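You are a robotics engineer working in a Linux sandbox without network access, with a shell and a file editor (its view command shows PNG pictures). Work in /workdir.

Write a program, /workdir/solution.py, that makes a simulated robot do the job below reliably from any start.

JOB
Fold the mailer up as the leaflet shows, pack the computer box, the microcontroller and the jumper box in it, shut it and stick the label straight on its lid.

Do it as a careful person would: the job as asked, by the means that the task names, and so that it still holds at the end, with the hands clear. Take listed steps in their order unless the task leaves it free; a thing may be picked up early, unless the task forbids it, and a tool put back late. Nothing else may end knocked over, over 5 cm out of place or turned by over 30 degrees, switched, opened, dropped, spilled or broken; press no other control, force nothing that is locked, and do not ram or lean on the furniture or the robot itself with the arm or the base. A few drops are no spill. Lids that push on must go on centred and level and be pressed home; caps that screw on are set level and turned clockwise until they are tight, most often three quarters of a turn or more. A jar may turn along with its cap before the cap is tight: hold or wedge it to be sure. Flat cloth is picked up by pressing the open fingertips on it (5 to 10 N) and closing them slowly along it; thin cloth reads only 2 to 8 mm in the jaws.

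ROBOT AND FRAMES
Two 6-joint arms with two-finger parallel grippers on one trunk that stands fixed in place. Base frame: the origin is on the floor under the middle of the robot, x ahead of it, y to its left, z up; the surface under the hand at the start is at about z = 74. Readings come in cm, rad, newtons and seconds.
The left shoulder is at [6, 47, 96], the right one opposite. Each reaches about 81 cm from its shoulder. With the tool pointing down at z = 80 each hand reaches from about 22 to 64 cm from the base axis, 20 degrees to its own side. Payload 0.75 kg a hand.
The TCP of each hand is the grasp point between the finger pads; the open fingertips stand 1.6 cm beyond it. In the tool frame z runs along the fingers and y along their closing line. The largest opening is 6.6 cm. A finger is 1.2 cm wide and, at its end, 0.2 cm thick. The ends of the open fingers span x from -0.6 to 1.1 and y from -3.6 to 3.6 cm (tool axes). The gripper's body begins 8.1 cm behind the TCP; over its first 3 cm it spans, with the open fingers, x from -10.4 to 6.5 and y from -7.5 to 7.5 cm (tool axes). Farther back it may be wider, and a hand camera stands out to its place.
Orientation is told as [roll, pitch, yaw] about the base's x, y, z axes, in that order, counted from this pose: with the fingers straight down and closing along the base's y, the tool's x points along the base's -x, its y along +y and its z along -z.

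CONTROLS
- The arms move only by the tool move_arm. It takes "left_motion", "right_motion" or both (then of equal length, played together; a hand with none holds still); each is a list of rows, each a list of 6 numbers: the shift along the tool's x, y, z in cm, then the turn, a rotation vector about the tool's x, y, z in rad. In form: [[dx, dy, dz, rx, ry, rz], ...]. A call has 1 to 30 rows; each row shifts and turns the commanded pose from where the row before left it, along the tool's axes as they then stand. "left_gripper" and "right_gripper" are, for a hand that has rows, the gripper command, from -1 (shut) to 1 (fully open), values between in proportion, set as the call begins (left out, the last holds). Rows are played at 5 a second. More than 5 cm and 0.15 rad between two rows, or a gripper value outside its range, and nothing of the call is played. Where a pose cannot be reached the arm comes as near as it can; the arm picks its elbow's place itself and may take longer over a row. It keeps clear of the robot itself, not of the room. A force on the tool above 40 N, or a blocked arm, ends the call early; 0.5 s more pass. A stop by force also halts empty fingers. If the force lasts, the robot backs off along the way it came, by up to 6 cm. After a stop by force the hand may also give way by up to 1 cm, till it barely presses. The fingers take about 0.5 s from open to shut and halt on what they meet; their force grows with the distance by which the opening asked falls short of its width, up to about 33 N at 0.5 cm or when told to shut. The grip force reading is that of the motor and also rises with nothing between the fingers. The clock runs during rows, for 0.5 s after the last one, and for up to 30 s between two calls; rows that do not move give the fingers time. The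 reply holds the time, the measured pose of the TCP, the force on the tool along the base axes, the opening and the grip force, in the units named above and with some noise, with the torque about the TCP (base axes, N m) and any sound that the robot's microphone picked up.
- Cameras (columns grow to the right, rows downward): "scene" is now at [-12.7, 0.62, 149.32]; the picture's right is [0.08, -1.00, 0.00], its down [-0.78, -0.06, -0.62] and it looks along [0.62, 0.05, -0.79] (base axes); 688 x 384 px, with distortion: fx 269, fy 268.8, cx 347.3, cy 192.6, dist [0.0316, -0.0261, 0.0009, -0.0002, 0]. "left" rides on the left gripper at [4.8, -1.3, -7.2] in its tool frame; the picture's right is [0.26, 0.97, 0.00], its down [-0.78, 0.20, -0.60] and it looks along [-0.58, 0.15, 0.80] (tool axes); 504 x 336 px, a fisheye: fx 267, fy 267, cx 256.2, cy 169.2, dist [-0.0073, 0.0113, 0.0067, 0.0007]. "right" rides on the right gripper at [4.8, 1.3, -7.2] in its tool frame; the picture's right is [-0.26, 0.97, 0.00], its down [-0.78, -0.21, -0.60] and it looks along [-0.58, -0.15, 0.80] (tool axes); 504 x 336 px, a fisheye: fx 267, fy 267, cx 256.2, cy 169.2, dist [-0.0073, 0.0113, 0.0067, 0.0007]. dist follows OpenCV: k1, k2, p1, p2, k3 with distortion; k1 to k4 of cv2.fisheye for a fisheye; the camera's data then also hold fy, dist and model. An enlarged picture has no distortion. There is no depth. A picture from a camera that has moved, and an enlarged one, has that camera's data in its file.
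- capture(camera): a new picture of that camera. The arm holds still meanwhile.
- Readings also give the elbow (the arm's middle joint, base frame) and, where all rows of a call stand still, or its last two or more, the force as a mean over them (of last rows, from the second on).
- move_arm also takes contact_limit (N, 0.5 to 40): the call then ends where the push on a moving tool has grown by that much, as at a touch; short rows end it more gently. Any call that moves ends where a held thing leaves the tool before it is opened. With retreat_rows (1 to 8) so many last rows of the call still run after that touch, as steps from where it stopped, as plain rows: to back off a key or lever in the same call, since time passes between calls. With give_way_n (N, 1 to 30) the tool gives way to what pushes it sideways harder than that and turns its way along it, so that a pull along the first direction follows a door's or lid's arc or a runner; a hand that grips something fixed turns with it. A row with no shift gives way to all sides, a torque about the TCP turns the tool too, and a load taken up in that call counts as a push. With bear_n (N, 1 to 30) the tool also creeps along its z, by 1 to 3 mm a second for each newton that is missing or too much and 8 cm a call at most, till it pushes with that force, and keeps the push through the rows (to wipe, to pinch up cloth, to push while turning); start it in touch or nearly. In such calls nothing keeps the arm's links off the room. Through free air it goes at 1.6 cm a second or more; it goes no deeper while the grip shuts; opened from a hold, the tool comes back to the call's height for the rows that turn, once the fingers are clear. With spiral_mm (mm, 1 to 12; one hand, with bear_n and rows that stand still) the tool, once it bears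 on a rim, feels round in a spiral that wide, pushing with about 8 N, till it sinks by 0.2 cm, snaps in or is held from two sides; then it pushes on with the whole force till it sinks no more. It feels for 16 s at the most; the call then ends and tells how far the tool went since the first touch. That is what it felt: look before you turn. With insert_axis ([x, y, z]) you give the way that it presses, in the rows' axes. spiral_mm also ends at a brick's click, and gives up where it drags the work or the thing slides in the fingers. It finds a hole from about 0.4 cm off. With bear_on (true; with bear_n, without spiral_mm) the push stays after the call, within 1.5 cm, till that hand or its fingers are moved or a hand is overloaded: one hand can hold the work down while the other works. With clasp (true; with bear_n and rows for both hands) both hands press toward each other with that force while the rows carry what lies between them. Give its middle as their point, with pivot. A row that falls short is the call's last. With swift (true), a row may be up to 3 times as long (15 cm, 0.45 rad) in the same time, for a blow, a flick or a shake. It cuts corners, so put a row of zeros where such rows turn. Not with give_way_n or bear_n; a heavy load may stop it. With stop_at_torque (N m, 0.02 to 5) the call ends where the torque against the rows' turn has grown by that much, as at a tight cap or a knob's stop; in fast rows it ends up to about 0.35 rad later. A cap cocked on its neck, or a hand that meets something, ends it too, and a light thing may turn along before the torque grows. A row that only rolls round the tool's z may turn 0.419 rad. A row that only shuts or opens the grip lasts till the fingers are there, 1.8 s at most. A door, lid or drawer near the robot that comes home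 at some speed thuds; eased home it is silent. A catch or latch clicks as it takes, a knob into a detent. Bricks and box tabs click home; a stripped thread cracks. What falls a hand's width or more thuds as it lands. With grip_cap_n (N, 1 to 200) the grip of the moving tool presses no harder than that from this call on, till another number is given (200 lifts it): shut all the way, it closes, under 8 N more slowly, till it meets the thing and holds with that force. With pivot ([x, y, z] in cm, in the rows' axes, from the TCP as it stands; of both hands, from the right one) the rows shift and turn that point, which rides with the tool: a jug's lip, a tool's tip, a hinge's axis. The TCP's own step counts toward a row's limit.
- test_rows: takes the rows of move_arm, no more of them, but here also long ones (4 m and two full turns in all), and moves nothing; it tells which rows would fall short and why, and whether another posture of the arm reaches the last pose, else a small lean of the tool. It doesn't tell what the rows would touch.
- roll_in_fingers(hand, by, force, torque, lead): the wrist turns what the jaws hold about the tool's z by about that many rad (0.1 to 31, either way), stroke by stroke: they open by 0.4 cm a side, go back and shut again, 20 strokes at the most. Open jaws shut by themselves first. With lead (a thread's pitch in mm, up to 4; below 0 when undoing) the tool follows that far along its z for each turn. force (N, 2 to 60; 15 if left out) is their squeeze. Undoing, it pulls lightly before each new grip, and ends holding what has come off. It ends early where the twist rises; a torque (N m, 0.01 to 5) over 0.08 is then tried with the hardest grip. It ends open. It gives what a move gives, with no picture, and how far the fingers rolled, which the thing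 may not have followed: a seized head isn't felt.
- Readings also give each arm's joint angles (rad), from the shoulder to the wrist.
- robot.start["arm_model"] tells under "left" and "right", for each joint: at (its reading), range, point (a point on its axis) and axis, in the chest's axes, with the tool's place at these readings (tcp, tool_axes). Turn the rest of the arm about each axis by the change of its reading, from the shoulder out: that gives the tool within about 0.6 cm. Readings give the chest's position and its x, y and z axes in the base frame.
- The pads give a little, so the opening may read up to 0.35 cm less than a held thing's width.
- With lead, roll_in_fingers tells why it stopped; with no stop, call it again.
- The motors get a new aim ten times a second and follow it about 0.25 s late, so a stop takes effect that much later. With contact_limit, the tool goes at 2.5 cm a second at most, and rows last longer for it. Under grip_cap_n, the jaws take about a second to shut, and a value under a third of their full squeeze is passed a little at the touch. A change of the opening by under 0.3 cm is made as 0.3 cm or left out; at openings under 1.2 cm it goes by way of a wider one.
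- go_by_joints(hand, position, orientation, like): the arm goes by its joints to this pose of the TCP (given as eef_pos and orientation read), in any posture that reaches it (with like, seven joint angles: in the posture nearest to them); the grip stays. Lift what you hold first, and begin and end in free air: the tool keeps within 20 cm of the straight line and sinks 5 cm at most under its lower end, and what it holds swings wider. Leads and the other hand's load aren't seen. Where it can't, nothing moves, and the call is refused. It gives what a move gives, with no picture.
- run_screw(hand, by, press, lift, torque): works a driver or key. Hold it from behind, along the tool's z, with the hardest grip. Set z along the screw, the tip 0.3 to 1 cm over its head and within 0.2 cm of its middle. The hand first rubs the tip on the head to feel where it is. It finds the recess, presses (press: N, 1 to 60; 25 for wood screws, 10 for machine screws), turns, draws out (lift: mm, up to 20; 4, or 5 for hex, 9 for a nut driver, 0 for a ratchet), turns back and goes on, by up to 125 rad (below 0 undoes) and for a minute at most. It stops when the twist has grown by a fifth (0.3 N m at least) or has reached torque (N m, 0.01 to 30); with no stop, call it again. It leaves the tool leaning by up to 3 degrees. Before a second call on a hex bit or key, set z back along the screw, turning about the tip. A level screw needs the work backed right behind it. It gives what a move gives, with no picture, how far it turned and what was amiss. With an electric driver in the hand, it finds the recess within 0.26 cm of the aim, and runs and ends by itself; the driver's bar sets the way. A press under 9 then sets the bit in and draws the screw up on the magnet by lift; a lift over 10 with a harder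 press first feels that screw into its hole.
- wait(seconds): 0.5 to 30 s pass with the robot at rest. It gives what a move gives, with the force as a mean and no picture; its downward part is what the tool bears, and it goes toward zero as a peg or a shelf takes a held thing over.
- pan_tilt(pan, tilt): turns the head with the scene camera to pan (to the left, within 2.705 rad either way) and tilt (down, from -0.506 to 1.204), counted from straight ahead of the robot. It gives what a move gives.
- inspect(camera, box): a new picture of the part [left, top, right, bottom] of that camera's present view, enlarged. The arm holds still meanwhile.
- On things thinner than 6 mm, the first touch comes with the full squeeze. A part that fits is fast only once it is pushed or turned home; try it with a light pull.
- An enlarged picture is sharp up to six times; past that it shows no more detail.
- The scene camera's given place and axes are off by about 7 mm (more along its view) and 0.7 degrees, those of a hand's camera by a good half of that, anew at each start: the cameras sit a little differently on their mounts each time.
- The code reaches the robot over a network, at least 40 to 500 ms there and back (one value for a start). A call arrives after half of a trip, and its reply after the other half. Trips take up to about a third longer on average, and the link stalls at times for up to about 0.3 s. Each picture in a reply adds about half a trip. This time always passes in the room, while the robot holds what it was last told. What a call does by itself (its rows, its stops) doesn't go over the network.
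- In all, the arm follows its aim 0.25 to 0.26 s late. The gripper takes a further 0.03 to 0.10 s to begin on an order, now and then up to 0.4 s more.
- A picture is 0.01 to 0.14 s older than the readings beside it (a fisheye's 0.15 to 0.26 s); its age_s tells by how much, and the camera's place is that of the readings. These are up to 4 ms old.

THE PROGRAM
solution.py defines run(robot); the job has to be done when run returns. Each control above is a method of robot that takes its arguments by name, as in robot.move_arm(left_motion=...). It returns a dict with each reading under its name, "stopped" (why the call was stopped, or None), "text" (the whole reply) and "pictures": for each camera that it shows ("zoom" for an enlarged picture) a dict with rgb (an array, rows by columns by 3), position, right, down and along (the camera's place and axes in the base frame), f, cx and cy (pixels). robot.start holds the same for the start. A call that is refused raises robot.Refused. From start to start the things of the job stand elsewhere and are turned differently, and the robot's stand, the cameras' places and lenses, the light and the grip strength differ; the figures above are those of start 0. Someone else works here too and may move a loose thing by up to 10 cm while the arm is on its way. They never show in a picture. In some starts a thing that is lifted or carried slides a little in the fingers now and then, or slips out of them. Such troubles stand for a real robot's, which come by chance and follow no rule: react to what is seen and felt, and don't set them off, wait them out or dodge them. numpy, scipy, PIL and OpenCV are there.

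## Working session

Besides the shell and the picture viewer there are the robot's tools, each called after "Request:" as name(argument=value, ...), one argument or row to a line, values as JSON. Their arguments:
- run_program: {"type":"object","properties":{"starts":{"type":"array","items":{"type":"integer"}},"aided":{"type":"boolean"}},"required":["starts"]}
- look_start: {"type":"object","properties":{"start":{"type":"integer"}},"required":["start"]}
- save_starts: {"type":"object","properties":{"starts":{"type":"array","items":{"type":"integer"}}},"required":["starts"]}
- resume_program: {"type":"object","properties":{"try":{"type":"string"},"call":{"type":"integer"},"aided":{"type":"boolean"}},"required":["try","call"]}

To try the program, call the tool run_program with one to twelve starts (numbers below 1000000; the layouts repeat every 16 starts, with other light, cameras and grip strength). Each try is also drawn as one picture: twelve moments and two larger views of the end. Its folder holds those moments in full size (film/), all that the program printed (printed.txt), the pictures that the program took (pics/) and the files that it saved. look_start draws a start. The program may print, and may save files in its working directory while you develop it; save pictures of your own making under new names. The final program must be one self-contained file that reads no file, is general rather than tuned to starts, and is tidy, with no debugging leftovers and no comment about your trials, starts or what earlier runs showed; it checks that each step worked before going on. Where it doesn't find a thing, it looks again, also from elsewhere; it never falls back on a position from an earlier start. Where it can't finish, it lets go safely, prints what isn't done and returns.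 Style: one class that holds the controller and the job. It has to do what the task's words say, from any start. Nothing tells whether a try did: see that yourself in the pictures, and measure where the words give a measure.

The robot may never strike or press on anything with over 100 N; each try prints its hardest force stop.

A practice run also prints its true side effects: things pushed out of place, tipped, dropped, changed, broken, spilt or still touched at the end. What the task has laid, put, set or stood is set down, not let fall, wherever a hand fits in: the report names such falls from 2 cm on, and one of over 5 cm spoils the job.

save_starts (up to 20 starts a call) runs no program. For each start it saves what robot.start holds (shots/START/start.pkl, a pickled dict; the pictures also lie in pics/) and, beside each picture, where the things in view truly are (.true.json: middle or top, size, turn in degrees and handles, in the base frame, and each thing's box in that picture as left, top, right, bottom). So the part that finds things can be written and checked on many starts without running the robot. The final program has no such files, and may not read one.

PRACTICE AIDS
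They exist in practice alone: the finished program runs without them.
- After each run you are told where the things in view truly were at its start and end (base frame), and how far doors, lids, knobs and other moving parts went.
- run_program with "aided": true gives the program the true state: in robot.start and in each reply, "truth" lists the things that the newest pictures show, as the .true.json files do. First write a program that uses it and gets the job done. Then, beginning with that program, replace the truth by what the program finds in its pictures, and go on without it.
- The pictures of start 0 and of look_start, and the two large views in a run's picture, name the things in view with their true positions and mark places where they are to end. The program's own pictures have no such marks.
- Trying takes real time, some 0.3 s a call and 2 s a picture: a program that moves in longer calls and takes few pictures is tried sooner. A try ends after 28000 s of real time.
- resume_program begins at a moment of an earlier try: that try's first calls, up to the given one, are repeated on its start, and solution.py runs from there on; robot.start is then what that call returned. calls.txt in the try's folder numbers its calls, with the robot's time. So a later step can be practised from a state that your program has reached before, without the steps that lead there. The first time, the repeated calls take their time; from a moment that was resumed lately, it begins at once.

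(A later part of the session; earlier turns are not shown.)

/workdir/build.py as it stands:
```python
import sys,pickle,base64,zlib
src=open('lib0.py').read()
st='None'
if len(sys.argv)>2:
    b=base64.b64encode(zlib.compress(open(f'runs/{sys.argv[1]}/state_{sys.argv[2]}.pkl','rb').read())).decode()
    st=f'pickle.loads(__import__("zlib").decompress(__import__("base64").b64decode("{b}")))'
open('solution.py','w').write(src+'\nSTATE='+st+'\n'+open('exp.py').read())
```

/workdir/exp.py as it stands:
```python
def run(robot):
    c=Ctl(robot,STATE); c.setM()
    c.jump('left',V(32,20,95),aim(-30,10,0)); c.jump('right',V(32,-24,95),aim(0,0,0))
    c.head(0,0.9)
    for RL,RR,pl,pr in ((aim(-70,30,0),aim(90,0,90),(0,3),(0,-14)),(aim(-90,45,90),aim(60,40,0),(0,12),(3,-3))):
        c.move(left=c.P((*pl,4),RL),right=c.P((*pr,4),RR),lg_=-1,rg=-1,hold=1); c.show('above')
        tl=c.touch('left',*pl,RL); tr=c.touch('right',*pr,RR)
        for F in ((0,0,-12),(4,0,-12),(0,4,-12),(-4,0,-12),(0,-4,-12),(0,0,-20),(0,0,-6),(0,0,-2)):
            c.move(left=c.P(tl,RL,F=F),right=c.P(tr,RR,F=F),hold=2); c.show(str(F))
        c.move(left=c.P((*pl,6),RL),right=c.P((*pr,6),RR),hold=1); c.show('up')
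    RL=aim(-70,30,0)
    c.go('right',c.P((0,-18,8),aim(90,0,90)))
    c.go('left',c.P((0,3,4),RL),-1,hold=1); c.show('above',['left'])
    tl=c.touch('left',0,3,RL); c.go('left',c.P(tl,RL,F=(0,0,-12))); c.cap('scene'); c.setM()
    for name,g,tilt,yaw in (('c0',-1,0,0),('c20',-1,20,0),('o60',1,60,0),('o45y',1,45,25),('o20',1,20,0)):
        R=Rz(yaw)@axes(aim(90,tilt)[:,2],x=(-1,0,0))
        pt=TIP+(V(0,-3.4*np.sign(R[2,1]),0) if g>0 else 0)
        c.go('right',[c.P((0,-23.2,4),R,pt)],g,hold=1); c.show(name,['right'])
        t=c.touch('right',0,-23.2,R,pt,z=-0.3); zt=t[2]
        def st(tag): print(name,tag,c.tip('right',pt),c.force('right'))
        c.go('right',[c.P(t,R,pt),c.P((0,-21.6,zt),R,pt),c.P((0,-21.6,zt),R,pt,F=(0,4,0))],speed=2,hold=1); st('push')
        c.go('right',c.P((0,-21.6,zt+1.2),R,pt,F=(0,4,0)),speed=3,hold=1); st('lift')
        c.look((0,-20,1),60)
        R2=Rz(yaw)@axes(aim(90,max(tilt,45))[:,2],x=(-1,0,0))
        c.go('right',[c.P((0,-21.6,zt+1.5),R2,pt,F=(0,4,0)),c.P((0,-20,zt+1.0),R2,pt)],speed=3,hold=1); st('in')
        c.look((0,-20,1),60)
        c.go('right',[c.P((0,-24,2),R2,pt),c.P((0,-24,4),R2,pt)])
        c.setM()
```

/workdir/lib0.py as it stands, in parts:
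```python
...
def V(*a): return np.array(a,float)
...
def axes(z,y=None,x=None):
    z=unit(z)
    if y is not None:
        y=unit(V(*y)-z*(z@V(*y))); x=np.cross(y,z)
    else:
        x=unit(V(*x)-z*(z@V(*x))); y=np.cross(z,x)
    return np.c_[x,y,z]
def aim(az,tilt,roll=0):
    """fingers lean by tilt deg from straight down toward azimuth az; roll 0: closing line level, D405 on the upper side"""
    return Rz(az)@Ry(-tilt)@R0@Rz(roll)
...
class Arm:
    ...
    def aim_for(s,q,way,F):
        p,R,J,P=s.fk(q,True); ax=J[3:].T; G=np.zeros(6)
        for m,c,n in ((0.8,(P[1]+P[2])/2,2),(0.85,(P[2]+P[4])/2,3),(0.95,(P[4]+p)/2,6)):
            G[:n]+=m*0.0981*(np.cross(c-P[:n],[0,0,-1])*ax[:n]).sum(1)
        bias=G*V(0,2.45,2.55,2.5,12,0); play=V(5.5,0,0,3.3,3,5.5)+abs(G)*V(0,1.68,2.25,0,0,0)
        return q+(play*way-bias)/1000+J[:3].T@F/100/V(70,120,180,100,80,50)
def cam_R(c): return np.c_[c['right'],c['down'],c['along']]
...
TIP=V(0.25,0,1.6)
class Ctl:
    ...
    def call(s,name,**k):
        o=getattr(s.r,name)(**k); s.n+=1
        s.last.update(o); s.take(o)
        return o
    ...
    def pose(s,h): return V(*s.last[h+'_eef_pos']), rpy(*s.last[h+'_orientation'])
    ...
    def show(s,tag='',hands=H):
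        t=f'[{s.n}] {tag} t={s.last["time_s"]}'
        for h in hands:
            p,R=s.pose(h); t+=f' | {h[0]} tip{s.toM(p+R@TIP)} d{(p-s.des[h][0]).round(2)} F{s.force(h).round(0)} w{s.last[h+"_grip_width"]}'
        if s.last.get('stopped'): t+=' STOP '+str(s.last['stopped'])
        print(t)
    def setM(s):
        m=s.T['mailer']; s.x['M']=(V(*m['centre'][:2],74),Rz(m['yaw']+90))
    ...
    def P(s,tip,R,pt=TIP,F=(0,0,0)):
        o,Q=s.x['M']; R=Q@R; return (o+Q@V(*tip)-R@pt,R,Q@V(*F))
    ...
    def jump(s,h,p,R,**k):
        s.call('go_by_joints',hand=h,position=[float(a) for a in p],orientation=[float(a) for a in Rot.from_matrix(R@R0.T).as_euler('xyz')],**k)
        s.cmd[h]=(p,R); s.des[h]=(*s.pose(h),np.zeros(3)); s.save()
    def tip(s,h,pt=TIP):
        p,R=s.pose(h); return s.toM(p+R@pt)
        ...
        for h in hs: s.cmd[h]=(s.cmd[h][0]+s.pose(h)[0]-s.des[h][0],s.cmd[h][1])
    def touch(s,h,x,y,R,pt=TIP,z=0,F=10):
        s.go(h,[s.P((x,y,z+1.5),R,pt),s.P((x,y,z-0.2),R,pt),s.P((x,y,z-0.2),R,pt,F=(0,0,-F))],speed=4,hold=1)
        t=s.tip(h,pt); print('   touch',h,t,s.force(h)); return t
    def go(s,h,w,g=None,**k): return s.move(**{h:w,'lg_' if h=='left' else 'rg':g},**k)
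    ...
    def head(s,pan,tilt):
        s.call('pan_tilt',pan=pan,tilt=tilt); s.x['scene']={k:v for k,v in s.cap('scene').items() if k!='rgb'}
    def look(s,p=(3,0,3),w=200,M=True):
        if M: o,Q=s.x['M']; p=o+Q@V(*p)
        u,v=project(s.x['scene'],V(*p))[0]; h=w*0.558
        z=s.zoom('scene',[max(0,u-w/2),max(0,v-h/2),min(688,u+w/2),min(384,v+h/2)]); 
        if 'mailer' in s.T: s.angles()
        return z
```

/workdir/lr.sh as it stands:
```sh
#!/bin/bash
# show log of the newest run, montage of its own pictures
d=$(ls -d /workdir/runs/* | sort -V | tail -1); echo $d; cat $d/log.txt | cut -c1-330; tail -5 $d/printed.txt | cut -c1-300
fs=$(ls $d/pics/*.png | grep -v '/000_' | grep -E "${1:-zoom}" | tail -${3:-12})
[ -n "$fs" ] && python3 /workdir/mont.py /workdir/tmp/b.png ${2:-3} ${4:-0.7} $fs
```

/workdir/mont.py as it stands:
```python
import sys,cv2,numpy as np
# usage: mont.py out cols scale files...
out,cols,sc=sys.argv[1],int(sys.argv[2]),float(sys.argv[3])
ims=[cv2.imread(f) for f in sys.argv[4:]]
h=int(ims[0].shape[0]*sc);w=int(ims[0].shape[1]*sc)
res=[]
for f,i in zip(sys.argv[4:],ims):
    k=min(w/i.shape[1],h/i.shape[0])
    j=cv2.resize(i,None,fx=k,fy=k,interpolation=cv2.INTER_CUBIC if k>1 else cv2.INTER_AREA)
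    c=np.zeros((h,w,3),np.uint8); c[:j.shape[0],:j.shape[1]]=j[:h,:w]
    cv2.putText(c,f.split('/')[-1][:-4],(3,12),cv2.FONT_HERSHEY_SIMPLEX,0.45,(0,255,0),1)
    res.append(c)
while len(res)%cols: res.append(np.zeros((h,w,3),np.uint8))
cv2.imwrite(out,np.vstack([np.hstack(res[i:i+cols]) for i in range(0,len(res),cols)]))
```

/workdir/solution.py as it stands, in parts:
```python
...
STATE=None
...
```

```bash
cd /workdir; ./lr.sh zoom 4 10 0.5
```

```text
/workdir/runs/014_start3
[5] above t=6.2 | l tip[-0.01  2.83  3.97] d[-0.03 -0.16 -0.03] F[-2.  4.  2.] w0.0 | r tip[  0.02 -13.95   3.87] d[ 0.03  0.04 -0.13] F[-2. -4.  1.] w0.0
   touch left [0.19 2.57 0.43] [-7.  12.4 29.6]
   touch right [  0.02 -14.02  -0.03] [-3.  -6.4 29.3]
[8] (0, 0, -12) t=12.5 | l tip[0.18 2.6  0.41] d[-0.    0.03 -0.02] F[-2.  2. 15.] w0.0 | r tip[ -0.01 -14.02  -0.01] d[-0.03  0.01  0.02] F[ 2.  1. 19.] w0.0
[9] (4, 0, -12) t=13.7 | l tip[0.19 2.56 0.42] d[ 0.01 -0.01 -0.01] F[-4.  2. 15.] w0.0 | r tip[ -0.01 -14.03  -0.01] d[-0.03 -0.01  0.02] F[-2.  1. 16.] w0.0
[10] (0, 4, -12) t=15.1 | l tip[0.19 2.59 0.42] d[ 0.01  0.02 -0.01] F[-2.  0. 17.] w0.0 | r tip[ -0.   -14.    -0.01] d[-0.02  0.02  0.02] F[ 1. -4. 13.] w0.0
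[11] (-4, 0, -12) t=16.4 | l tip[0.16 2.63 0.41] d[-0.01  0.06 -0.02] F[ 2.  6. 17.] w0.0 | r tip[ -0.02 -14.02  -0.01] d[-0.04 -0.    0.02] F[ 6.  1. 18.] w0.0
[12] (0, -4, -12) t=17.8 | l tip[0.16 2.56 0.42] d[-0.01 -0.01 -0.01] F[ 0.  6. 15.] w0.0 | r tip[ -0.03 -14.06  -0.01] d[-0.05 -0.04  0.02] F[ 1.  4. 17.] w0.0
[13] (0, 0, -20) t=19.2 | l tip[0.24 2.57 0.43] d[ 0.06 -0.    0.  ] F[-4.  7. 34.] w0.0 | r tip[  0.   -14.08  -0.03] d[-0.01 -0.05  0.  ] F[-0. -2. 29.] w0.0
[14] (0, 0, -6) t=20.8 | l tip[0.16 2.55 0.42] d[-0.02 -0.02 -0.01] F[-0.  2.  6.] w0.0 | r tip[ -0.03 -14.07   0.  ] d[-0.05 -0.04  0.03] F[2. 2. 3.] w0.0
[15] (0, 0, -2) t=21.9 | l tip[0.14 2.53 0.44] d[-0.04 -0.04  0.01] F[ 2. -0. -1.] w0.0 | r tip[ -0.05 -14.08   0.02] d[-0.07 -0.05  0.05] F[ 2.  3. -0.] w0.0
[16] up t=23.3 | l tip[-0.    2.91  6.05] d[-0.01 -0.09  0.05] F[ 4. -4. -4.] w0.0 | r tip[ -0.02 -13.92   5.97] d[-0.01  0.08 -0.03] F[-0.  0. -3.] w0.0
    ~~~~~~^^^^^^^^^^^^^^^^^^^^^^^^^^^^^^^^^^^^^^^^^^^^^^^^^^^^^^^^^^^^^^^^
  File "solution.py", line 150, in move
    if e>0.1: raise RuntimeError(f'unreachable {h} {p} {s.toM(p+R@TIP)} q={q2} e={e:.2f}')
              ^^^^^^^^^^^^^^^^^^^^^^^^^^^^^^^^^^^^^^^^^^^^^^^^^^^^^^^^^^^^^^^^^^^^^^^^^^^^
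RuntimeError: unreachable left [34.77  9.25 80.03] [0.   8.62 4.75] q=[ 0.73  0.49  2.04  1.56  0.45 -3.03] e=2.33
```

```bash
cd /workdir; sed -i 's/V(70,120,180,100,80,50)/V(80,190,260,130,100,50)/; s/def touch(s,h,x,y,R,pt=TIP,z=0,F=10)/def touch(s,h,x,y,R,pt=TIP,z=0,F=7)/' lib0.py; python3 - <<'E'
s=open('exp.py').read()
a=s.index("    c.jump('left'"); b=s.index("    RL=aim(-70,30,0)\n")
s=s[:a]+s[b:]
s=s.replace("c.touch('left',0,3,RL)","c.touch('left',0,3,RL,z=0.5)")
open('exp.py','w').write(s)
E
python3 build.py 014_start3 16
```

```text
(no output)
```

Request:
resume_program(
  try="014_start3",
  call=16,
  aided=true,
)

```text
start 3: the program ran to its end; ended at 84 s after 45 calls; force stops 0; side effects: parcel is still touched; picture: runs/015_start3/film.png
truly, at the start (base frame, cm): mailer middle [34.5, -0.3, 74.1], turned -94.0 degrees; computer box middle [49.2, 21.6, 74.8], turned -86.0 degrees; mailer inside top [34.9, -0.3, 74.3], turned -94.0 degrees; microcontroller middle [29.3, -25.9, 74.8], turned 1.0 degrees; jumper box middle [62.8, 24.2, 74.8], turned -38.0 degrees; label middle [47.9, -23.3, 81.6], turned -80.0 degrees; mailer left wall top middle [35.7, 15.2, 74.1], turned to 0.0 degrees (shut 90.0, open 0.0); mailer left outer wall middle [35.4, 11.7, 74.1], turned to -0.0 degrees (shut 90.0, open 0.0); mailer left inner wall middle [35.9, 18.6, 74.1], turned to 0.0 degrees (shut 90.0, open 0.0); mailer left back ear middle [44.0, 10.0, 74.1], turned to 0.0 degrees (shut 90.0, open 0.0); mailer left front ear middle [26.7, 11.4, 74.1], turned to -0.0 degrees (shut 90.0, open 0.0); mailer right inner wall middle [33.1, -19.1, 74.1], turned to 0.0 degrees (shut 90.0, open 0.0); mailer right wall top middle [33.4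, -15.7, 74.1], turned to 0.0 degrees (shut 90.0, open 0.0); mailer right outer wall middle [33.6, -12.2, 74.1], turned to -0.0 degrees (shut 90.0, open 0.0); mailer left lid wing middle [52.7, 8.4, 74.1], turned to 0.0 degrees (shut 90.0, open 0.0); mailer back wall middle [43.3, -0.9, 74.1], turned to -0.0 degrees (shut 90.0, open 0.0)
truly, at the end (base frame, cm): mailer middle [36.0, -0.4, 74.1], turned -86.0 degrees; computer box middle [49.2, 21.6, 74.8], turned -86.0 degrees; mailer inside top [36.4, -0.4, 74.3], turned -86.0 degrees; microcontroller middle [29.2, -25.9, 74.8], turned 1.0 degrees; jumper box middle [62.8, 24.2, 74.8], turned -38.0 degrees; label middle [47.9, -23.3, 81.6], turned -80.0 degrees; mailer front wall middle [27.2, -1.0, 74.2], turned to 0.3 degrees (shut 90.0, open 0.0); mailer right inner wall middle [37.3, -19.2, 74.3], turned to 0.8 degrees (shut 90.0, open 0.0); mailer left outer wall middle [35.1, 11.6, 74.2], turned to 0.3 degrees (shut 90.0, open 0.0); mailer back wall middle [44.8, 0.3, 74.1], turned to 0.0 degrees (shut 90.0, open 0.0); mailer left front ear middle [26.5, 10.0, 74.2], turned to 0.0 degrees (shut 90.0, open 0.0); mailer right wall top middle [37.1, -15.8, 74.2], turned to 0.6 degrees (shut 90.0, open 0.0); mailer left back ear middle [43.8, 11.2, 74.2], turned to 0.0 degrees (shut 90.0, open 0.0); mailer left wall top middle [34.8, 15.1, 74.2], turned to -0.0 degrees (shut 90.0, open 0.0); mailer right outer wall middle [36.8, -12.4, 74.2], turned to 0.2 degrees (shut 90.0, open 0.0); mailer right front ear middle [28.1, -12.0, 74.2], turned to 0.2 degrees (shut 90.0, open 0.0)
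truly, parts that move: mailer left wall top turns from 90 (shut) to 0 (open) degrees: 0 at the start, 0 to 0 on the way, -0 at the end; mailer left outer wall turns from 90 (shut) to 0 (open) degrees: -0 at the start, -0 to 0.5 on the way, 0.3 at the end; mailer left inner wall turns from 90 (shut) to 0 (open) degrees: 0 at the start, 0 to 0 on the way, 0 at the end; mailer left back ear turns from 90 (shut) to 0 (open) degrees: 0 at the start, 0 to 0 on the way, 0 at the end; mailer left front ear turns from 90 (shut) to 0 (open) degrees: -0 at the start, -0 to -0 on the way, 0 at the end; mailer right inner wall turns from 90 (shut) to 0 (open) degrees: 0 at the start, 0 to 6.6 on the way, 0.8 at the end; mailer right wall top turns from 90 (shut) to 0 (open) degrees: 0 at the start, 0 to 6.2 on the way, 0.6 at the end; mailer right outer wall turns from 90 (shut) to 0 (open) degrees: -0 at the start, -0.1 to 7.4 on the way, 0.2 at the end
```

```bash
cd /workdir; ./lr.sh zoom 4 10 0.5
```

```text
/workdir/runs/015_start3
[18] above t=25.2 | l tip[0.06 2.92 4.01] d[ 0.05 -0.08  0.01] F[-3.  4.  2.] w0.0
   touch left [0.13 2.86 0.42] [-4.9  7.2 16.6]
[22] c0 t=29.8 | r tip[  0.06 -23.07   3.99] d[ 0.06  0.12 -0.01] F[0. 1. 1.] w0.0
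   touch right [  0.03 -23.17  -0.15] [-5.3 -3.2 23.1]
c0 push [  0.12 -22.04  -0.18] [ -3.  -11.1   4.4]
c0 lift [  0.15 -21.97   0.94] [-1.1 -6.2 -2.9]
   [26] mailer [34.8, -0.8, 74.1] -94.0 0 {'Rinner': 4.6, 'Rwall top': 4.6, 'Router': 1.0}
c0 in [  0.3  -21.14   0.38] [ -3.4 -12.2   3.3]
   [28] mailer [35.4, -0.7, 74.1] -90.0 0 {'Rinner': 6.5, 'Rwall top': 6.1}
[30] c20 t=41.4 | r tip[ -0.09 -23.39   3.89] d[-0.08 -0.18 -0.11] F[-4. -2.  1.] w0.0
   touch right [ -0.05 -23.26  -0.49] [-5.  -5.7 16.5]
c20 push [  0.2  -21.96  -0.49] [-3.8 -9.4  6.4]
c20 lift [  0.27 -21.91   0.72] [ 4.2 -4.3 -2.7]
   [34] mailer [35.4, -0.7, 74.1] -90.0 0 {'Rinner': 2.9, 'Rwall top': 3.3, 'Router': 2.8}
c20 in [  0.23 -21.1    0.21] [ -4.4 -11.5   3.1]
   [36] mailer [35.7, -0.6, 74.1] -88.0 0 {'Rinner': 5.0, 'Rwall top': 5.1, 'Router': 1.1}
[38] o60 t=52.4 | r tip[ -0.12 -21.42   7.01] d[-0.11  0.07  0.06] F[-3.  0.  3.] w6.6
   touch right [ -0.09 -23.26  -0.2 ] [-7.7 -3.9 24.5]
o60 push [ -0.4  -21.03  -0.19] [-3.1 -0.8  3.1]
o60 lift [ -0.26 -20.97   1.12] [ 3.3  1.1 -4.4]
   [42] mailer [35.7, -0.6, 74.1] -88.0 0 {'Rinner': 0.7}
o60 in [ -0.05 -20.     0.83] [-3.1 -1.   3. ]
   [44] mailer [35.7, -0.6, 74.1] -88.0 0 {'Rinner': 0.7}
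[46] o45y t=63.2 | r tip[ -1.05 -21.04   6.38] d[-0.02 -0.01 -0.03] F[-4. -2.  2.] w6.6
   touch right [ -0.18 -23.28  -0.89] [-3.1 -2.8  8.3]
o45y push [  0.3  -22.62  -0.91] [ -5.7 -13.1   6.8]
o45y lift [  0.33 -22.58   0.1 ] [ 4.5 -8.8 -3.1]
   [50] mailer [35.8, -0.6, 74.1] -88.0 0 {'Rinner': 3.2, 'Rwall top': 3.3, 'Router': 1.9}
o45y in [  1.09 -22.28  -0.26] [ -3.3 -14.7   3.2]
   [52] mailer [35.9, -0.4, 74.1] -86.0 0 {'Rinner': 3.8, 'Rwall top': 3.4}
[54] o20 t=74.0 | r tip[  0.13 -19.94   5.15] d[ 0.13  0.07 -0.01] F[ 1.  0. -3.] w6.6
   touch right [  0.04 -23.2   -0.38] [-2.  -3.1 17.4]
o20 push [  0.35 -21.96  -0.36] [-2.4 -7.5  4.4]
o20 lift [  0.37 -21.91   0.71] [ 4.  -3.2 -3.2]
   [58] mailer [35.9, -0.4, 74.1] -86.0 0 {'Rinner': 3.4, 'Rwall top': 3.7, 'Router': 2.7}
o20 in [  0.08 -20.16   0.42] [-4.3 -2.8  2.2]
   [60] mailer [36.0, -0.4, 74.1] -86.0 0 {'Rinner': 3.6, 'Rwall top': 4.1, 'Router': 7.4}
```

```bash
cd /workdir; cat > exp.py <<'E'
def run(robot):
    c=Ctl(robot,STATE); c.setM()
    def RR(t): return axes(aim(90,t)[:,2],x=(-1,0,0))
    pt=TIP+V(0,-3.4*np.sign(RR(45)[2,1]),0)
    def arc(a,r): return (0,-8.83-r*np.cos(np.radians(a)),r*np.sin(np.radians(a))-0.4)
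    for a,t in ((20,55),(35,50),(50,35),(65,20)):
        c.go('right',c.P(arc(a,11),RR(t),pt),speed=5,hold=1); c.show(f'a{a}',['right']); c.look((0,-12,5),110)
    c.go('right',[c.P(arc(65,16),RR(20),pt),c.P((0,-24,8),RR(20),pt)],hold=1); c.look((0,-12,5),110)
    c.call('wait',seconds=10); c.look((0,-12,5),110)
E
python3 build.py 015_start3 60
```

```text
(no output)
```

Request:
resume_program(
  try="015_start3",
  call=60,
  aided=true,
)

```text
start 3: the program ran to its end; ended at 101 s after 12 calls; force stops 0; side effects: parcel is still touched; picture: runs/016_start3/film.png
truly, at the start (base frame, cm): mailer middle [34.5, -0.3, 74.1], turned -94.0 degrees; computer box middle [49.2, 21.6, 74.8], turned -86.0 degrees; mailer inside top [34.9, -0.3, 74.3], turned -94.0 degrees; microcontroller middle [29.3, -25.9, 74.8], turned 1.0 degrees; jumper box middle [62.8, 24.2, 74.8], turned -38.0 degrees; label middle [47.9, -23.3, 81.6], turned -80.0 degrees; mailer left wall top middle [35.7, 15.2, 74.1], turned to 0.0 degrees (shut 90.0, open 0.0); mailer left outer wall middle [35.4, 11.7, 74.1], turned to -0.0 degrees (shut 90.0, open 0.0); mailer left inner wall middle [35.9, 18.6, 74.1], turned to 0.0 degrees (shut 90.0, open 0.0); mailer left back ear middle [44.0, 10.0, 74.1], turned to 0.0 degrees (shut 90.0, open 0.0); mailer left front ear middle [26.7, 11.4, 74.1], turned to -0.0 degrees (shut 90.0, open 0.0); mailer right inner wall middle [33.1, -19.1, 74.1], turned to 0.0 degrees (shut 90.0, open 0.0); mailer right wall top middle [33.4, -15.7, 74.1], turned to 0.0 degrees (shut 90.0, open 0.0); mailer right outer wall middle [33.6, -12.2, 74.1], turned to -0.0 degrees (shut 90.0, open 0.0); mailer left lid wing middle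 [52.7, 8.4, 74.1], turned to 0.0 degrees (shut 90.0, open 0.0); mailer back wall middle [43.3, -0.9, 74.1], turned to -0.0 degrees (shut 90.0, open 0.0)
truly, at the end (base frame, cm): mailer middle [36.0, -0.4, 74.1], turned -86.0 degrees; computer box middle [49.2, 21.6, 74.8], turned -86.0 degrees; mailer inside top [36.4, -0.4, 74.3], turned -86.0 degrees; microcontroller middle [29.2, -25.9, 74.8], turned 1.0 degrees; jumper box middle [62.8, 24.2, 74.8], turned -38.0 degrees; label middle [47.9, -23.3, 81.6], turned -80.0 degrees; mailer right inner wall middle [37.3, -18.3, 78.4], turned to 0.6 degrees (shut 90.0, open 0.0); mailer front wall middle [27.2, -1.1, 74.2], turned to 0.3 degrees (shut 90.0, open 0.0); mailer left outer wall middle [35.1, 11.6, 74.2], turned to 0.3 degrees (shut 90.0, open 0.0); mailer back wall middle [44.8, 0.2, 74.1], turned to 0.0 degrees (shut 90.0, open 0.0); mailer right wall top middle [37.1, -15.2, 76.9], turned to 0.4 degrees (shut 90.0, open 0.0); mailer left front ear middle [26.5, 9.9, 74.2], turned to 0.0 degrees (shut 90.0, open 0.0); mailer left back ear middle [43.8, 11.2, 74.2], turned to 0.0 degrees (shut 90.0, open 0.0); mailer left wall top middle [34.8, 15.0, 74.2], turned to -0.0 degrees (shut 90.0, open 0.0); mailer right outer wall middle [36.8, -12.1, 75.5], turned to 24.8 degrees (shut 90.0, open 0.0); mailer right front ear middle [28.1, -12.0, 74.2], turned to 0.2 degrees (shut 90.0, open 0.0)
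truly, parts that move: mailer left wall top turns from 90 (shut) to 0 (open) degrees: 0 at the start, 0 to 0 on the way, -0 at the end; mailer left outer wall turns from 90 (shut) to 0 (open) degrees: -0 at the start, -0 to 0.5 on the way, 0.3 at the end; mailer left inner wall turns from 90 (shut) to 0 (open) degrees: 0 at the start, 0 to 0 on the way, -0 at the end; mailer left back ear turns from 90 (shut) to 0 (open) degrees: 0 at the start, 0 to 0 on the way, 0 at the end; mailer left front ear turns from 90 (shut) to 0 (open) degrees: -0 at the start, -0 to -0 on the way, 0 at the end; mailer right inner wall turns from 90 (shut) to 0 (open) degrees: 0 at the start, 0 to 6.8 on the way, 0.6 at the end; mailer right wall top turns from 90 (shut) to 0 (open) degrees: 0 at the start, 0 to 7.8 on the way, 0.4 at the end; mailer right outer wall turns from 90 (shut) to 0 (open) degrees: -0 at the start, -0 to 60.9 on the way, 24.8 at the end
```

```bash
cd /workdir; ./lr.sh zoom 3 6 0.6
```

```text
/workdir/runs/016_start3
[61] a20 t=83.8 | r tip[ -0.17 -17.21   5.98] d[-0.16 -0.01 -0.17] F[ 4.  2. -5.] w6.6
   [62] mailer [36.0, -0.4, 74.1] -86.0 0 {'Rinner': 6.2, 'Rwall top': 7.1, 'Router': 17.0}
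[63] a35 t=85.3 | r tip[  0.2  -15.85   8.38] d[ 0.21 -0.18 -0.13] F[ 1. -1. -4.] w6.6
   [64] mailer [36.0, -0.4, 74.1] -86.0 0 {'Rinner': 6.8, 'Rwall top': 7.8, 'Router': 31.0}
[65] a50 t=87.0 | r tip[  0.25 -13.26   9.98] d[ 0.25 -0.12  0.01] F[ 0. -2. -4.] w6.6
   [66] mailer [36.0, -0.4, 74.1] -86.0 0 {'Rinner': 5.9, 'Rwall top': 6.7, 'Router': 47.3}
[67] a65 t=88.6 | r tip[  0.28 -10.59  10.6 ] d[ 0.3  -0.28 -0.13] F[-3. -5. -0.] w6.6
   [68] mailer [36.0, -0.4, 74.1] -86.0 0 {'Rinner': 5.1, 'Rwall top': 5.9, 'Router': 60.9}
   [70] mailer [36.0, -0.4, 74.1] -86.0 0 {'Router': 24.8}
   [72] mailer [36.0, -0.4, 74.1] -86.0 0 {'Router': 24.8}
```

View /workdir/tmp/b.png

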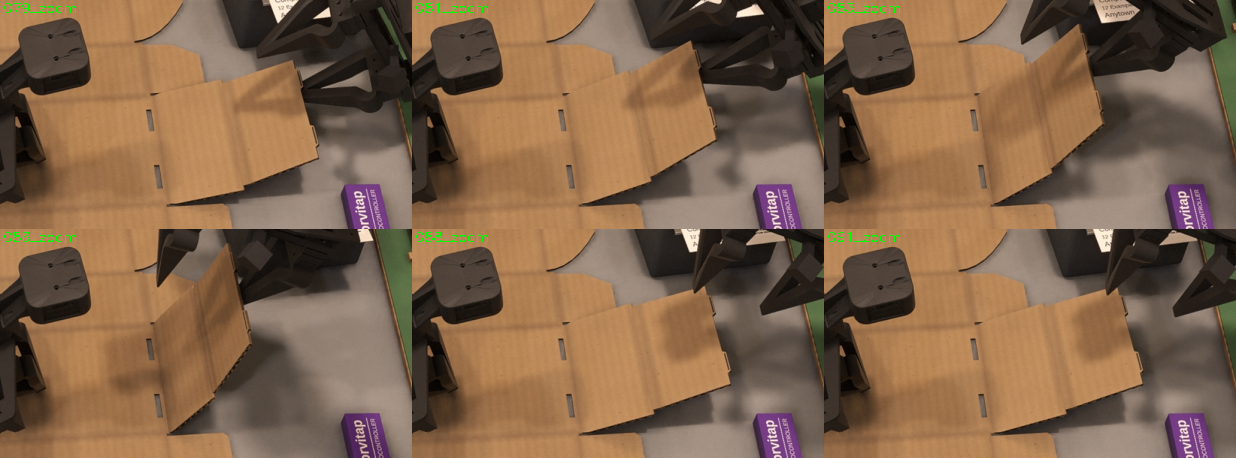

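```bash
cd /workdir; cat > exp.py <<'E'
def run(robot):
    c=Ctl(robot,STATE); c.setM()
    RL=aim(-70,30,0); t=c.tip('left'); RL2=aim(-80,50,0)
    c.go('left',[c.P(t+V(0,0,3),RL),c.P((0,7.5,3),RL2)]); t=c.touch('left',0,7.5,RL2,z=0.3,F=5)
    def RR(t): return axes(aim(90,t)[:,2],x=(-1,0,0))
    def arc(a,r): return (0,-8.83-r*np.cos(np.radians(a)),r*np.sin(np.radians(a)))
    c.go('right',[c.P((0,-24,4),RR(50)),],-1,hold=2)
    c.go('right',[c.P((0,-19.5,2.8),RR(50)),c.P(arc(35,11),RR(60))])
    for A in (80,100,120,140,160):
        tl=lambda a: 60 if a<70 else max(10,60-(a-70)*0.9)
        rr=lambda a: 11 if a<45 else max(5,11-(a-45)*0.2)
        a0=35 if A==80 else A-50
        c.go('right',[c.P(arc(a,rr(a)),RR(tl(a))) for a in np.linspace(a0,A,6)],speed=8,hold=1); c.show(f'a{A}',['right']); c.look((0,-8,5),110)
        c.go('right',[c.P(arc(a,rr(a)),RR(tl(a))) for a in np.linspace(A,A-70 if A>100 else 35,5)],speed=8,hold=1); c.look((0,-8,5),110)
E
python3 build.py 016_start3 72
```

```text
(no output)
```

Request:
resume_program(
  try="016_start3",
  call=72,
  aided=true,
)

```text
start 3: the program ran to its end; ended at 141 s after 24 calls; force stops 0; side effects: parcel is still touched; parcel right side is still touched; picture: runs/017_start3/film.png
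truly, at the start (base frame, cm): mailer middle [34.5, -0.3, 74.1], turned -94.0 degrees; computer box middle [49.2, 21.6, 74.8], turned -86.0 degrees; mailer inside top [34.9, -0.3, 74.3], turned -94.0 degrees; microcontroller middle [29.3, -25.9, 74.8], turned 1.0 degrees; jumper box middle [62.8, 24.2, 74.8], turned -38.0 degrees; label middle [47.9, -23.3, 81.6], turned -80.0 degrees; mailer left wall top middle [35.7, 15.2, 74.1], turned to 0.0 degrees (shut 90.0, open 0.0); mailer left outer wall middle [35.4, 11.7, 74.1], turned to -0.0 degrees (shut 90.0, open 0.0); mailer left inner wall middle [35.9, 18.6, 74.1], turned to 0.0 degrees (shut 90.0, open 0.0); mailer left back ear middle [44.0, 10.0, 74.1], turned to 0.0 degrees (shut 90.0, open 0.0); mailer left front ear middle [26.7, 11.4, 74.1], turned to -0.0 degrees (shut 90.0, open 0.0); mailer right inner wall middle [33.1, -19.1, 74.1], turned to 0.0 degrees (shut 90.0, open 0.0); mailer right wall top middle [33.4, -15.7, 74.1], turned to 0.0 degrees (shut 90.0, open 0.0); mailer right outer wall middle [33.6, -12.2, 74.1], turned to -0.0 degrees (shut 90.0, open 0.0); mailer left lid wing middle [52.7, 8.4, 74.1], turned to 0.0 degrees (shut 90.0, open 0.0); mailer back wall middle [43.3, -0.9, 74.1], turned to -0.0 degrees (shut 90.0, open 0.0)
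truly, at the end (base frame, cm): mailer middle [35.7, -0.2, 74.1], turned -86.0 degrees; computer box middle [49.2, 21.6, 74.8], turned -86.0 degrees; mailer inside top [36.1, -0.2, 74.3], turned -86.0 degrees; microcontroller middle [29.2, -25.9, 74.8], turned 1.0 degrees; jumper box middle [62.8, 24.2, 74.8], turned -38.0 degrees; label middle [47.9, -23.3, 81.6], turned -80.0 degrees; mailer right wall top middle [36.5, -9.4, 80.8], turned to 0.2 degrees (shut 90.0, open 0.0); mailer right inner wall middle [36.5, -9.5, 84.2], turned to 0.6 degrees (shut 90.0, open 0.0); mailer right outer wall middle [36.4, -9.2, 77.3], turned to 86.9 degrees (shut 90.0, open 0.0); mailer left outer wall middle [34.8, 11.8, 74.2], turned to 0.4 degrees (shut 90.0, open 0.0); mailer left front ear middle [26.3, 10.1, 74.2], turned to 0.2 degrees (shut 90.0, open 0.0); mailer right back ear middle [45.2, -10.5, 74.2], turned to 0.3 degrees (shut 90.0, open 0.0); mailer left back ear middle [43.5, 11.4, 74.2], turned to 0.2 degrees (shut 90.0, open 0.0); mailer front wall middle [27.0, -0.9, 74.1], turned to 0.0 degrees (shut 90.0, open 0.0); mailer left inner wall middle [34.3, 18.7, 74.2], turned to -0.0 degrees (shut 90.0, open 0.0); mailer back wall middle [44.5, 0.5, 74.1], turned to 0.0 degrees (shut 90.0, open 0.0)
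truly, parts that move: mailer left wall top turns from 90 (shut) to 0 (open) degrees: 0 at the start, 0 to 0 on the way, -0 at the end; mailer left outer wall turns from 90 (shut) to 0 (open) degrees: -0 at the start, -0 to 0.4 on the way, 0.4 at the end; mailer left inner wall turns from 90 (shut) to 0 (open) degrees: 0 at the start, 0 to 0 on the way, -0 at the end; mailer left back ear turns from 90 (shut) to 0 (open) degrees: 0 at the start, 0 to 0.2 on the way, 0.2 at the end; mailer left front ear turns from 90 (shut) to 0 (open) degrees: -0 at the start, -0 to 0.2 on the way, 0.2 at the end; mailer right inner wall turns from 90 (shut) to 0 (open) degrees: 0 at the start, 0 to 6.8 on the way, 0.6 at the end; mailer right wall top turns from 90 (shut) to 0 (open) degrees: 0 at the start, 0 to 7.8 on the way, 0.2 at the end; mailer right outer wall turns from 90 (shut) to 0 (open) degrees: -0 at the start, -0 to 142.2 on the way, 86.9 at the end
```

```bash
cd /workdir; ./lr.sh zoom 4 10 0.5
```

```text
/workdir/runs/017_start3
   touch left [0.72 6.52 1.64] [-2.3  2.4 17.2]
[77] a80 t=111.9 | r tip[ 0.46 -9.79  5.43] d[ 0.46 -0.07  0.5 ] F[-1. -3.  1.] w0.0
   [78] mailer [35.7, -0.3, 74.1] -86.0 0 {'Rinner': 1.4, 'Rwall top': 1.8, 'Router': 78.0}
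   [80] mailer [35.7, -0.3, 74.1] -86.0 0 {'Rinner': 1.4, 'Rwall top': 1.4, 'Router': 37.5}
[81] a100 t=117.8 | r tip[ 0.37 -7.97  5.29] d[0.35 0.01 0.36] F[-2. -2. -1.] w0.0
   [82] mailer [35.7, -0.3, 74.1] -86.0 0 {'Rinner': 1.1, 'Rwall top': 1.6, 'Router': 97.4}
   [84] mailer [35.7, -0.3, 74.1] -86.0 0 {'Rinner': 1.0, 'Rwall top': 1.4, 'Router': 47.1}
[85] a120 t=124.7 | r tip[ 1.22 -6.23  5.16] d[1.17 0.14 0.82] F[ 0. -2.  6.] w0.0
   [86] mailer [35.7, -0.3, 74.1] -86.0 0 {'Rinner': 0.9, 'Rwall top': 1.0, 'Router': 114.2}
   [88] mailer [35.7, -0.3, 74.1] -86.0 0 {'Rinner': 0.8, 'Rwall top': 1.0, 'Router': 56.3}
[89] a140 t=131.5 | r tip[ 0.   -4.79  3.28] d[-0.02  0.21  0.07] F[-4. -5.  2.] w0.0
   [90] mailer [35.7, -0.3, 74.1] -86.0 0 {'Rinner': 0.7, 'Router': 137.2}
   [92] mailer [35.7, -0.3, 74.1] -86.0 0 {'Rinner': 0.7, 'Router': 69.3}
[93] a160 t=137.8 | r tip[ 0.63 -4.42  2.83] d[ 0.64 -0.25  1.12] F[ -8. -15.  16.] w0.0
   [94] mailer [35.7, -0.2, 74.1] -86.0 0 {'Router': 142.2}
   [96] mailer [35.7, -0.2, 74.1] -86.0 0 {'Router': 86.9}
```

View /workdir/tmp/b.png

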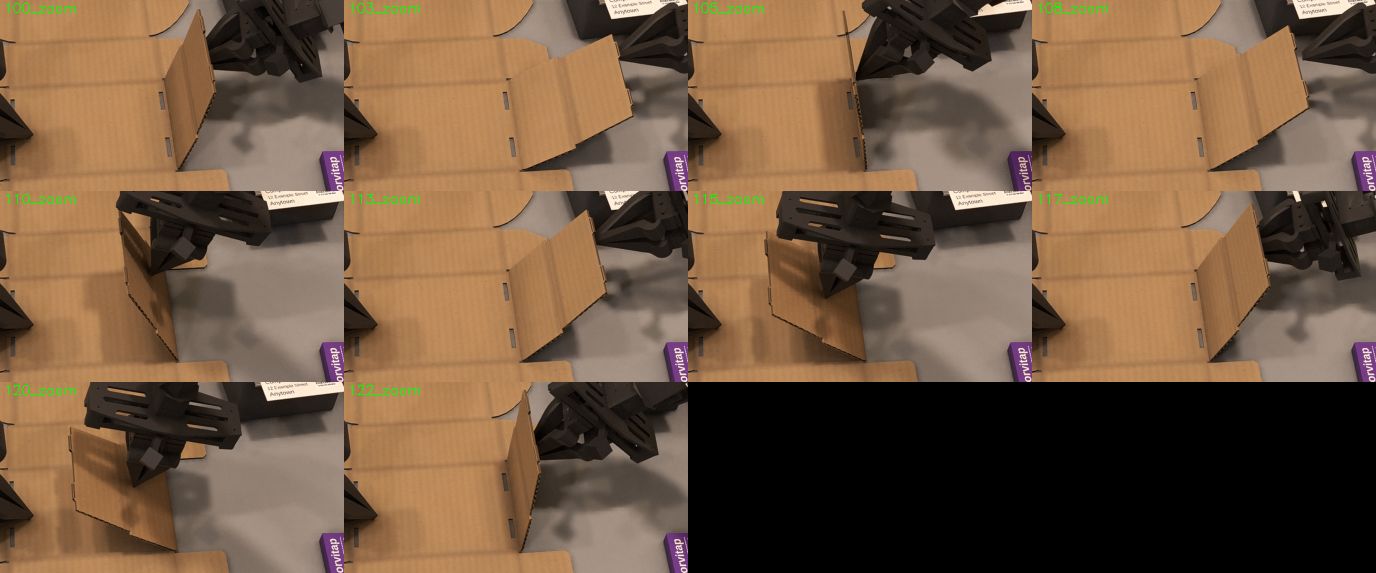

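```bash
cd /workdir
cat > exp.py <<'E'
def run(robot):
    c=Ctl(robot,STATE); c.setM()
    def RR(t): return axes(aim(90,t)[:,2],x=(-1,0,0))
    def arc(a,r): return (0,-8.83-r*np.cos(np.radians(a)),r*np.sin(np.radians(a)))
    tl=lambda a: 60 if a<70 else max(20,60-(a-70)*0.9)
    def to(a0,a1): c.go('right',[c.P(arc(a,5.5),RR(tl(a))) for a in np.linspace(a0,a1,6)],speed=8,hold=1); c.look((0,-8,5),110)
    to(90,50)
    to(50,145); c.call('wait',seconds=25); to(145,50)
    for i in range(2): to(50,145); to(145,50)
    to(50,90); to(90,50)
    c.call('wait',seconds=25); c.look((0,-8,5),110)
    cam=c.x['scene']
    c.head(0,1.2)
E
python3 build.py 017_start3 96
```

```text
(no output)
```

Request:
resume_program(
  try="017_start3",
  call=96,
  aided=true,
)

```text
start 3: the program ran to its end; ended at 221 s after 23 calls; force stops 0; side effects: parcel is still touched; picture: runs/018_start3/film.png
truly, at the start (base frame, cm): mailer middle [34.5, -0.3, 74.1], turned -94.0 degrees; computer box middle [49.2, 21.6, 74.8], turned -86.0 degrees; mailer inside top [34.9, -0.3, 74.3], turned -94.0 degrees; microcontroller middle [29.3, -25.9, 74.8], turned 1.0 degrees; jumper box middle [62.8, 24.2, 74.8], turned -38.0 degrees; label middle [47.9, -23.3, 81.6], turned -80.0 degrees; mailer left wall top middle [35.7, 15.2, 74.1], turned to 0.0 degrees (shut 90.0, open 0.0); mailer left outer wall middle [35.4, 11.7, 74.1], turned to -0.0 degrees (shut 90.0, open 0.0); mailer left inner wall middle [35.9, 18.6, 74.1], turned to 0.0 degrees (shut 90.0, open 0.0); mailer left back ear middle [44.0, 10.0, 74.1], turned to 0.0 degrees (shut 90.0, open 0.0); mailer left front ear middle [26.7, 11.4, 74.1], turned to -0.0 degrees (shut 90.0, open 0.0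); mailer right inner wall middle [33.1, -19.1, 74.1], turned to 0.0 degrees (shut 90.0, open 0.0); mailer right wall top middle [33.4, -15.7, 74.1], turned to 0.0 degrees (shut 90.0, open 0.0); mailer right outer wall middle [33.6, -12.2, 74.1], turned to -0.0 degrees (shut 90.0, open 0.0); mailer left lid wing middle [52.7, 8.4, 74.1], turned to 0.0 degrees (shut 90.0, open 0.0); mailer back wall middle [43.3, -0.9, 74.1], turned to -0.0 degrees (shut 90.0, open 0.0)
truly, at the end (base frame, cm): mailer middle [35.8, -0.2, 74.1], turned -85.0 degrees; computer box middle [49.2, 21.6, 74.8], turned -86.0 degrees; mailer inside top [36.2, -0.1, 74.3], turned -85.0 degrees; microcontroller middle [29.2, -25.9, 74.8], turned 1.0 degrees; jumper box middle [62.8, 24.2, 74.8], turned -38.0 degrees; label middle [47.9, -23.3, 81.6], turned -80.0 degrees; mailer left outer wall middle [34.8, 11.8, 74.2], turned to 0.2 degrees (shut 90.0, open 0.0); mailer right wall top middle [36.5, -9.9, 80.7], turned to 0.2 degrees (shut 90.0, open 0.0); mailer right outer wall middle [36.5, -9.4, 77.3], turned to 82.3 degrees (shut 90.0, open 0.0); mailer right inner wall middle [36.6, -10.3, 84.1], turned to 0.5 degrees (shut 90.0, open 0.0); mailer left front ear middle [26.3, 10.1, 74.2], turned to 0.2 degrees (shut 90.0, open 0.0); mailer right back ear middle [45.3, -10.5, 74.2], turned to 0.3 degrees (shut 90.0, open 0.0); mailer left back ear middle [43.5, 11.5, 74.2], turned to 0.2 degrees (shut 90.0, open 0.0); mailer front wall middle [27.0, -0.9, 74.2], turned to 0.0 degrees (shut 90.0, open 0.0); mailer left inner wall middle [34.3, 18.7, 74.2], turned to -0.0 degrees (shut 90.0, open 0.0); mailer back wall middle [44.6, 0.5, 74.1], turned to 0.0 degrees (shut 90.0, open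 0.0)
truly, parts that move: mailer left wall top turns from 90 (shut) to 0 (open) degrees: 0 at the start, 0 to 0 on the way, -0 at the end; mailer left outer wall turns from 90 (shut) to 0 (open) degrees: -0 at the start, -0 to 0.4 on the way, 0.2 at the end; mailer left inner wall turns from 90 (shut) to 0 (open) degrees: 0 at the start, 0 to 0 on the way, -0 at the end; mailer left back ear turns from 90 (shut) to 0 (open) degrees: 0 at the start, 0 to 0.2 on the way, 0.2 at the end; mailer left front ear turns from 90 (shut) to 0 (open) degrees: -0 at the start, -0 to 0.2 on the way, 0.2 at the end; mailer right inner wall turns from 90 (shut) to 0 (open) degrees: 0 at the start, 0 to 1.5 on the way, 0.5 at the end; mailer right wall top turns from 90 (shut) to 0 (open) degrees: 0 at the start, 0 to 1.8 on the way, 0.2 at the end; mailer right outer wall turns from 90 (shut) to 0 (open) degrees: -0 at the start, -0 to 142.2 on the way, 82.3 at the end
```

```bash
cd /workdir; ./lr.sh zoom 4 10 0.5; python3 mont.py tmp/a.png 4 0.55 shots/{0,2,4,5,8,9,10,11,12,13,14,15}/pics/000_scene.png
```

```text
/workdir/runs/018_start3
   [98] mailer [35.7, -0.2, 74.1] -86.0 0 {'Router': 75.4}
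   [100] mailer [35.7, -0.2, 74.1] -86.0 0 {'Router': 139.4}
   [103] mailer [35.8, -0.2, 74.1] -86.0 0 {'Router': 82.3}
   [105] mailer [35.8, -0.2, 74.1] -86.0 0 {'Router': 139.7}
   [107] mailer [35.8, -0.2, 74.1] -85.0 0 {'Router': 82.3}
   [109] mailer [35.8, -0.2, 74.1] -85.0 0 {'Router': 139.1}
   [111] mailer [35.8, -0.2, 74.1] -85.0 0 {'Router': 82.3}
   [113] mailer [35.8, -0.2, 74.1] -85.0 0 {'Router': 89.5}
   [115] mailer [35.8, -0.2, 74.1] -85.0 0 {'Router': 82.3}
   [117] mailer [35.8, -0.2, 74.1] -85.0 0 {'Router': 82.3}
```

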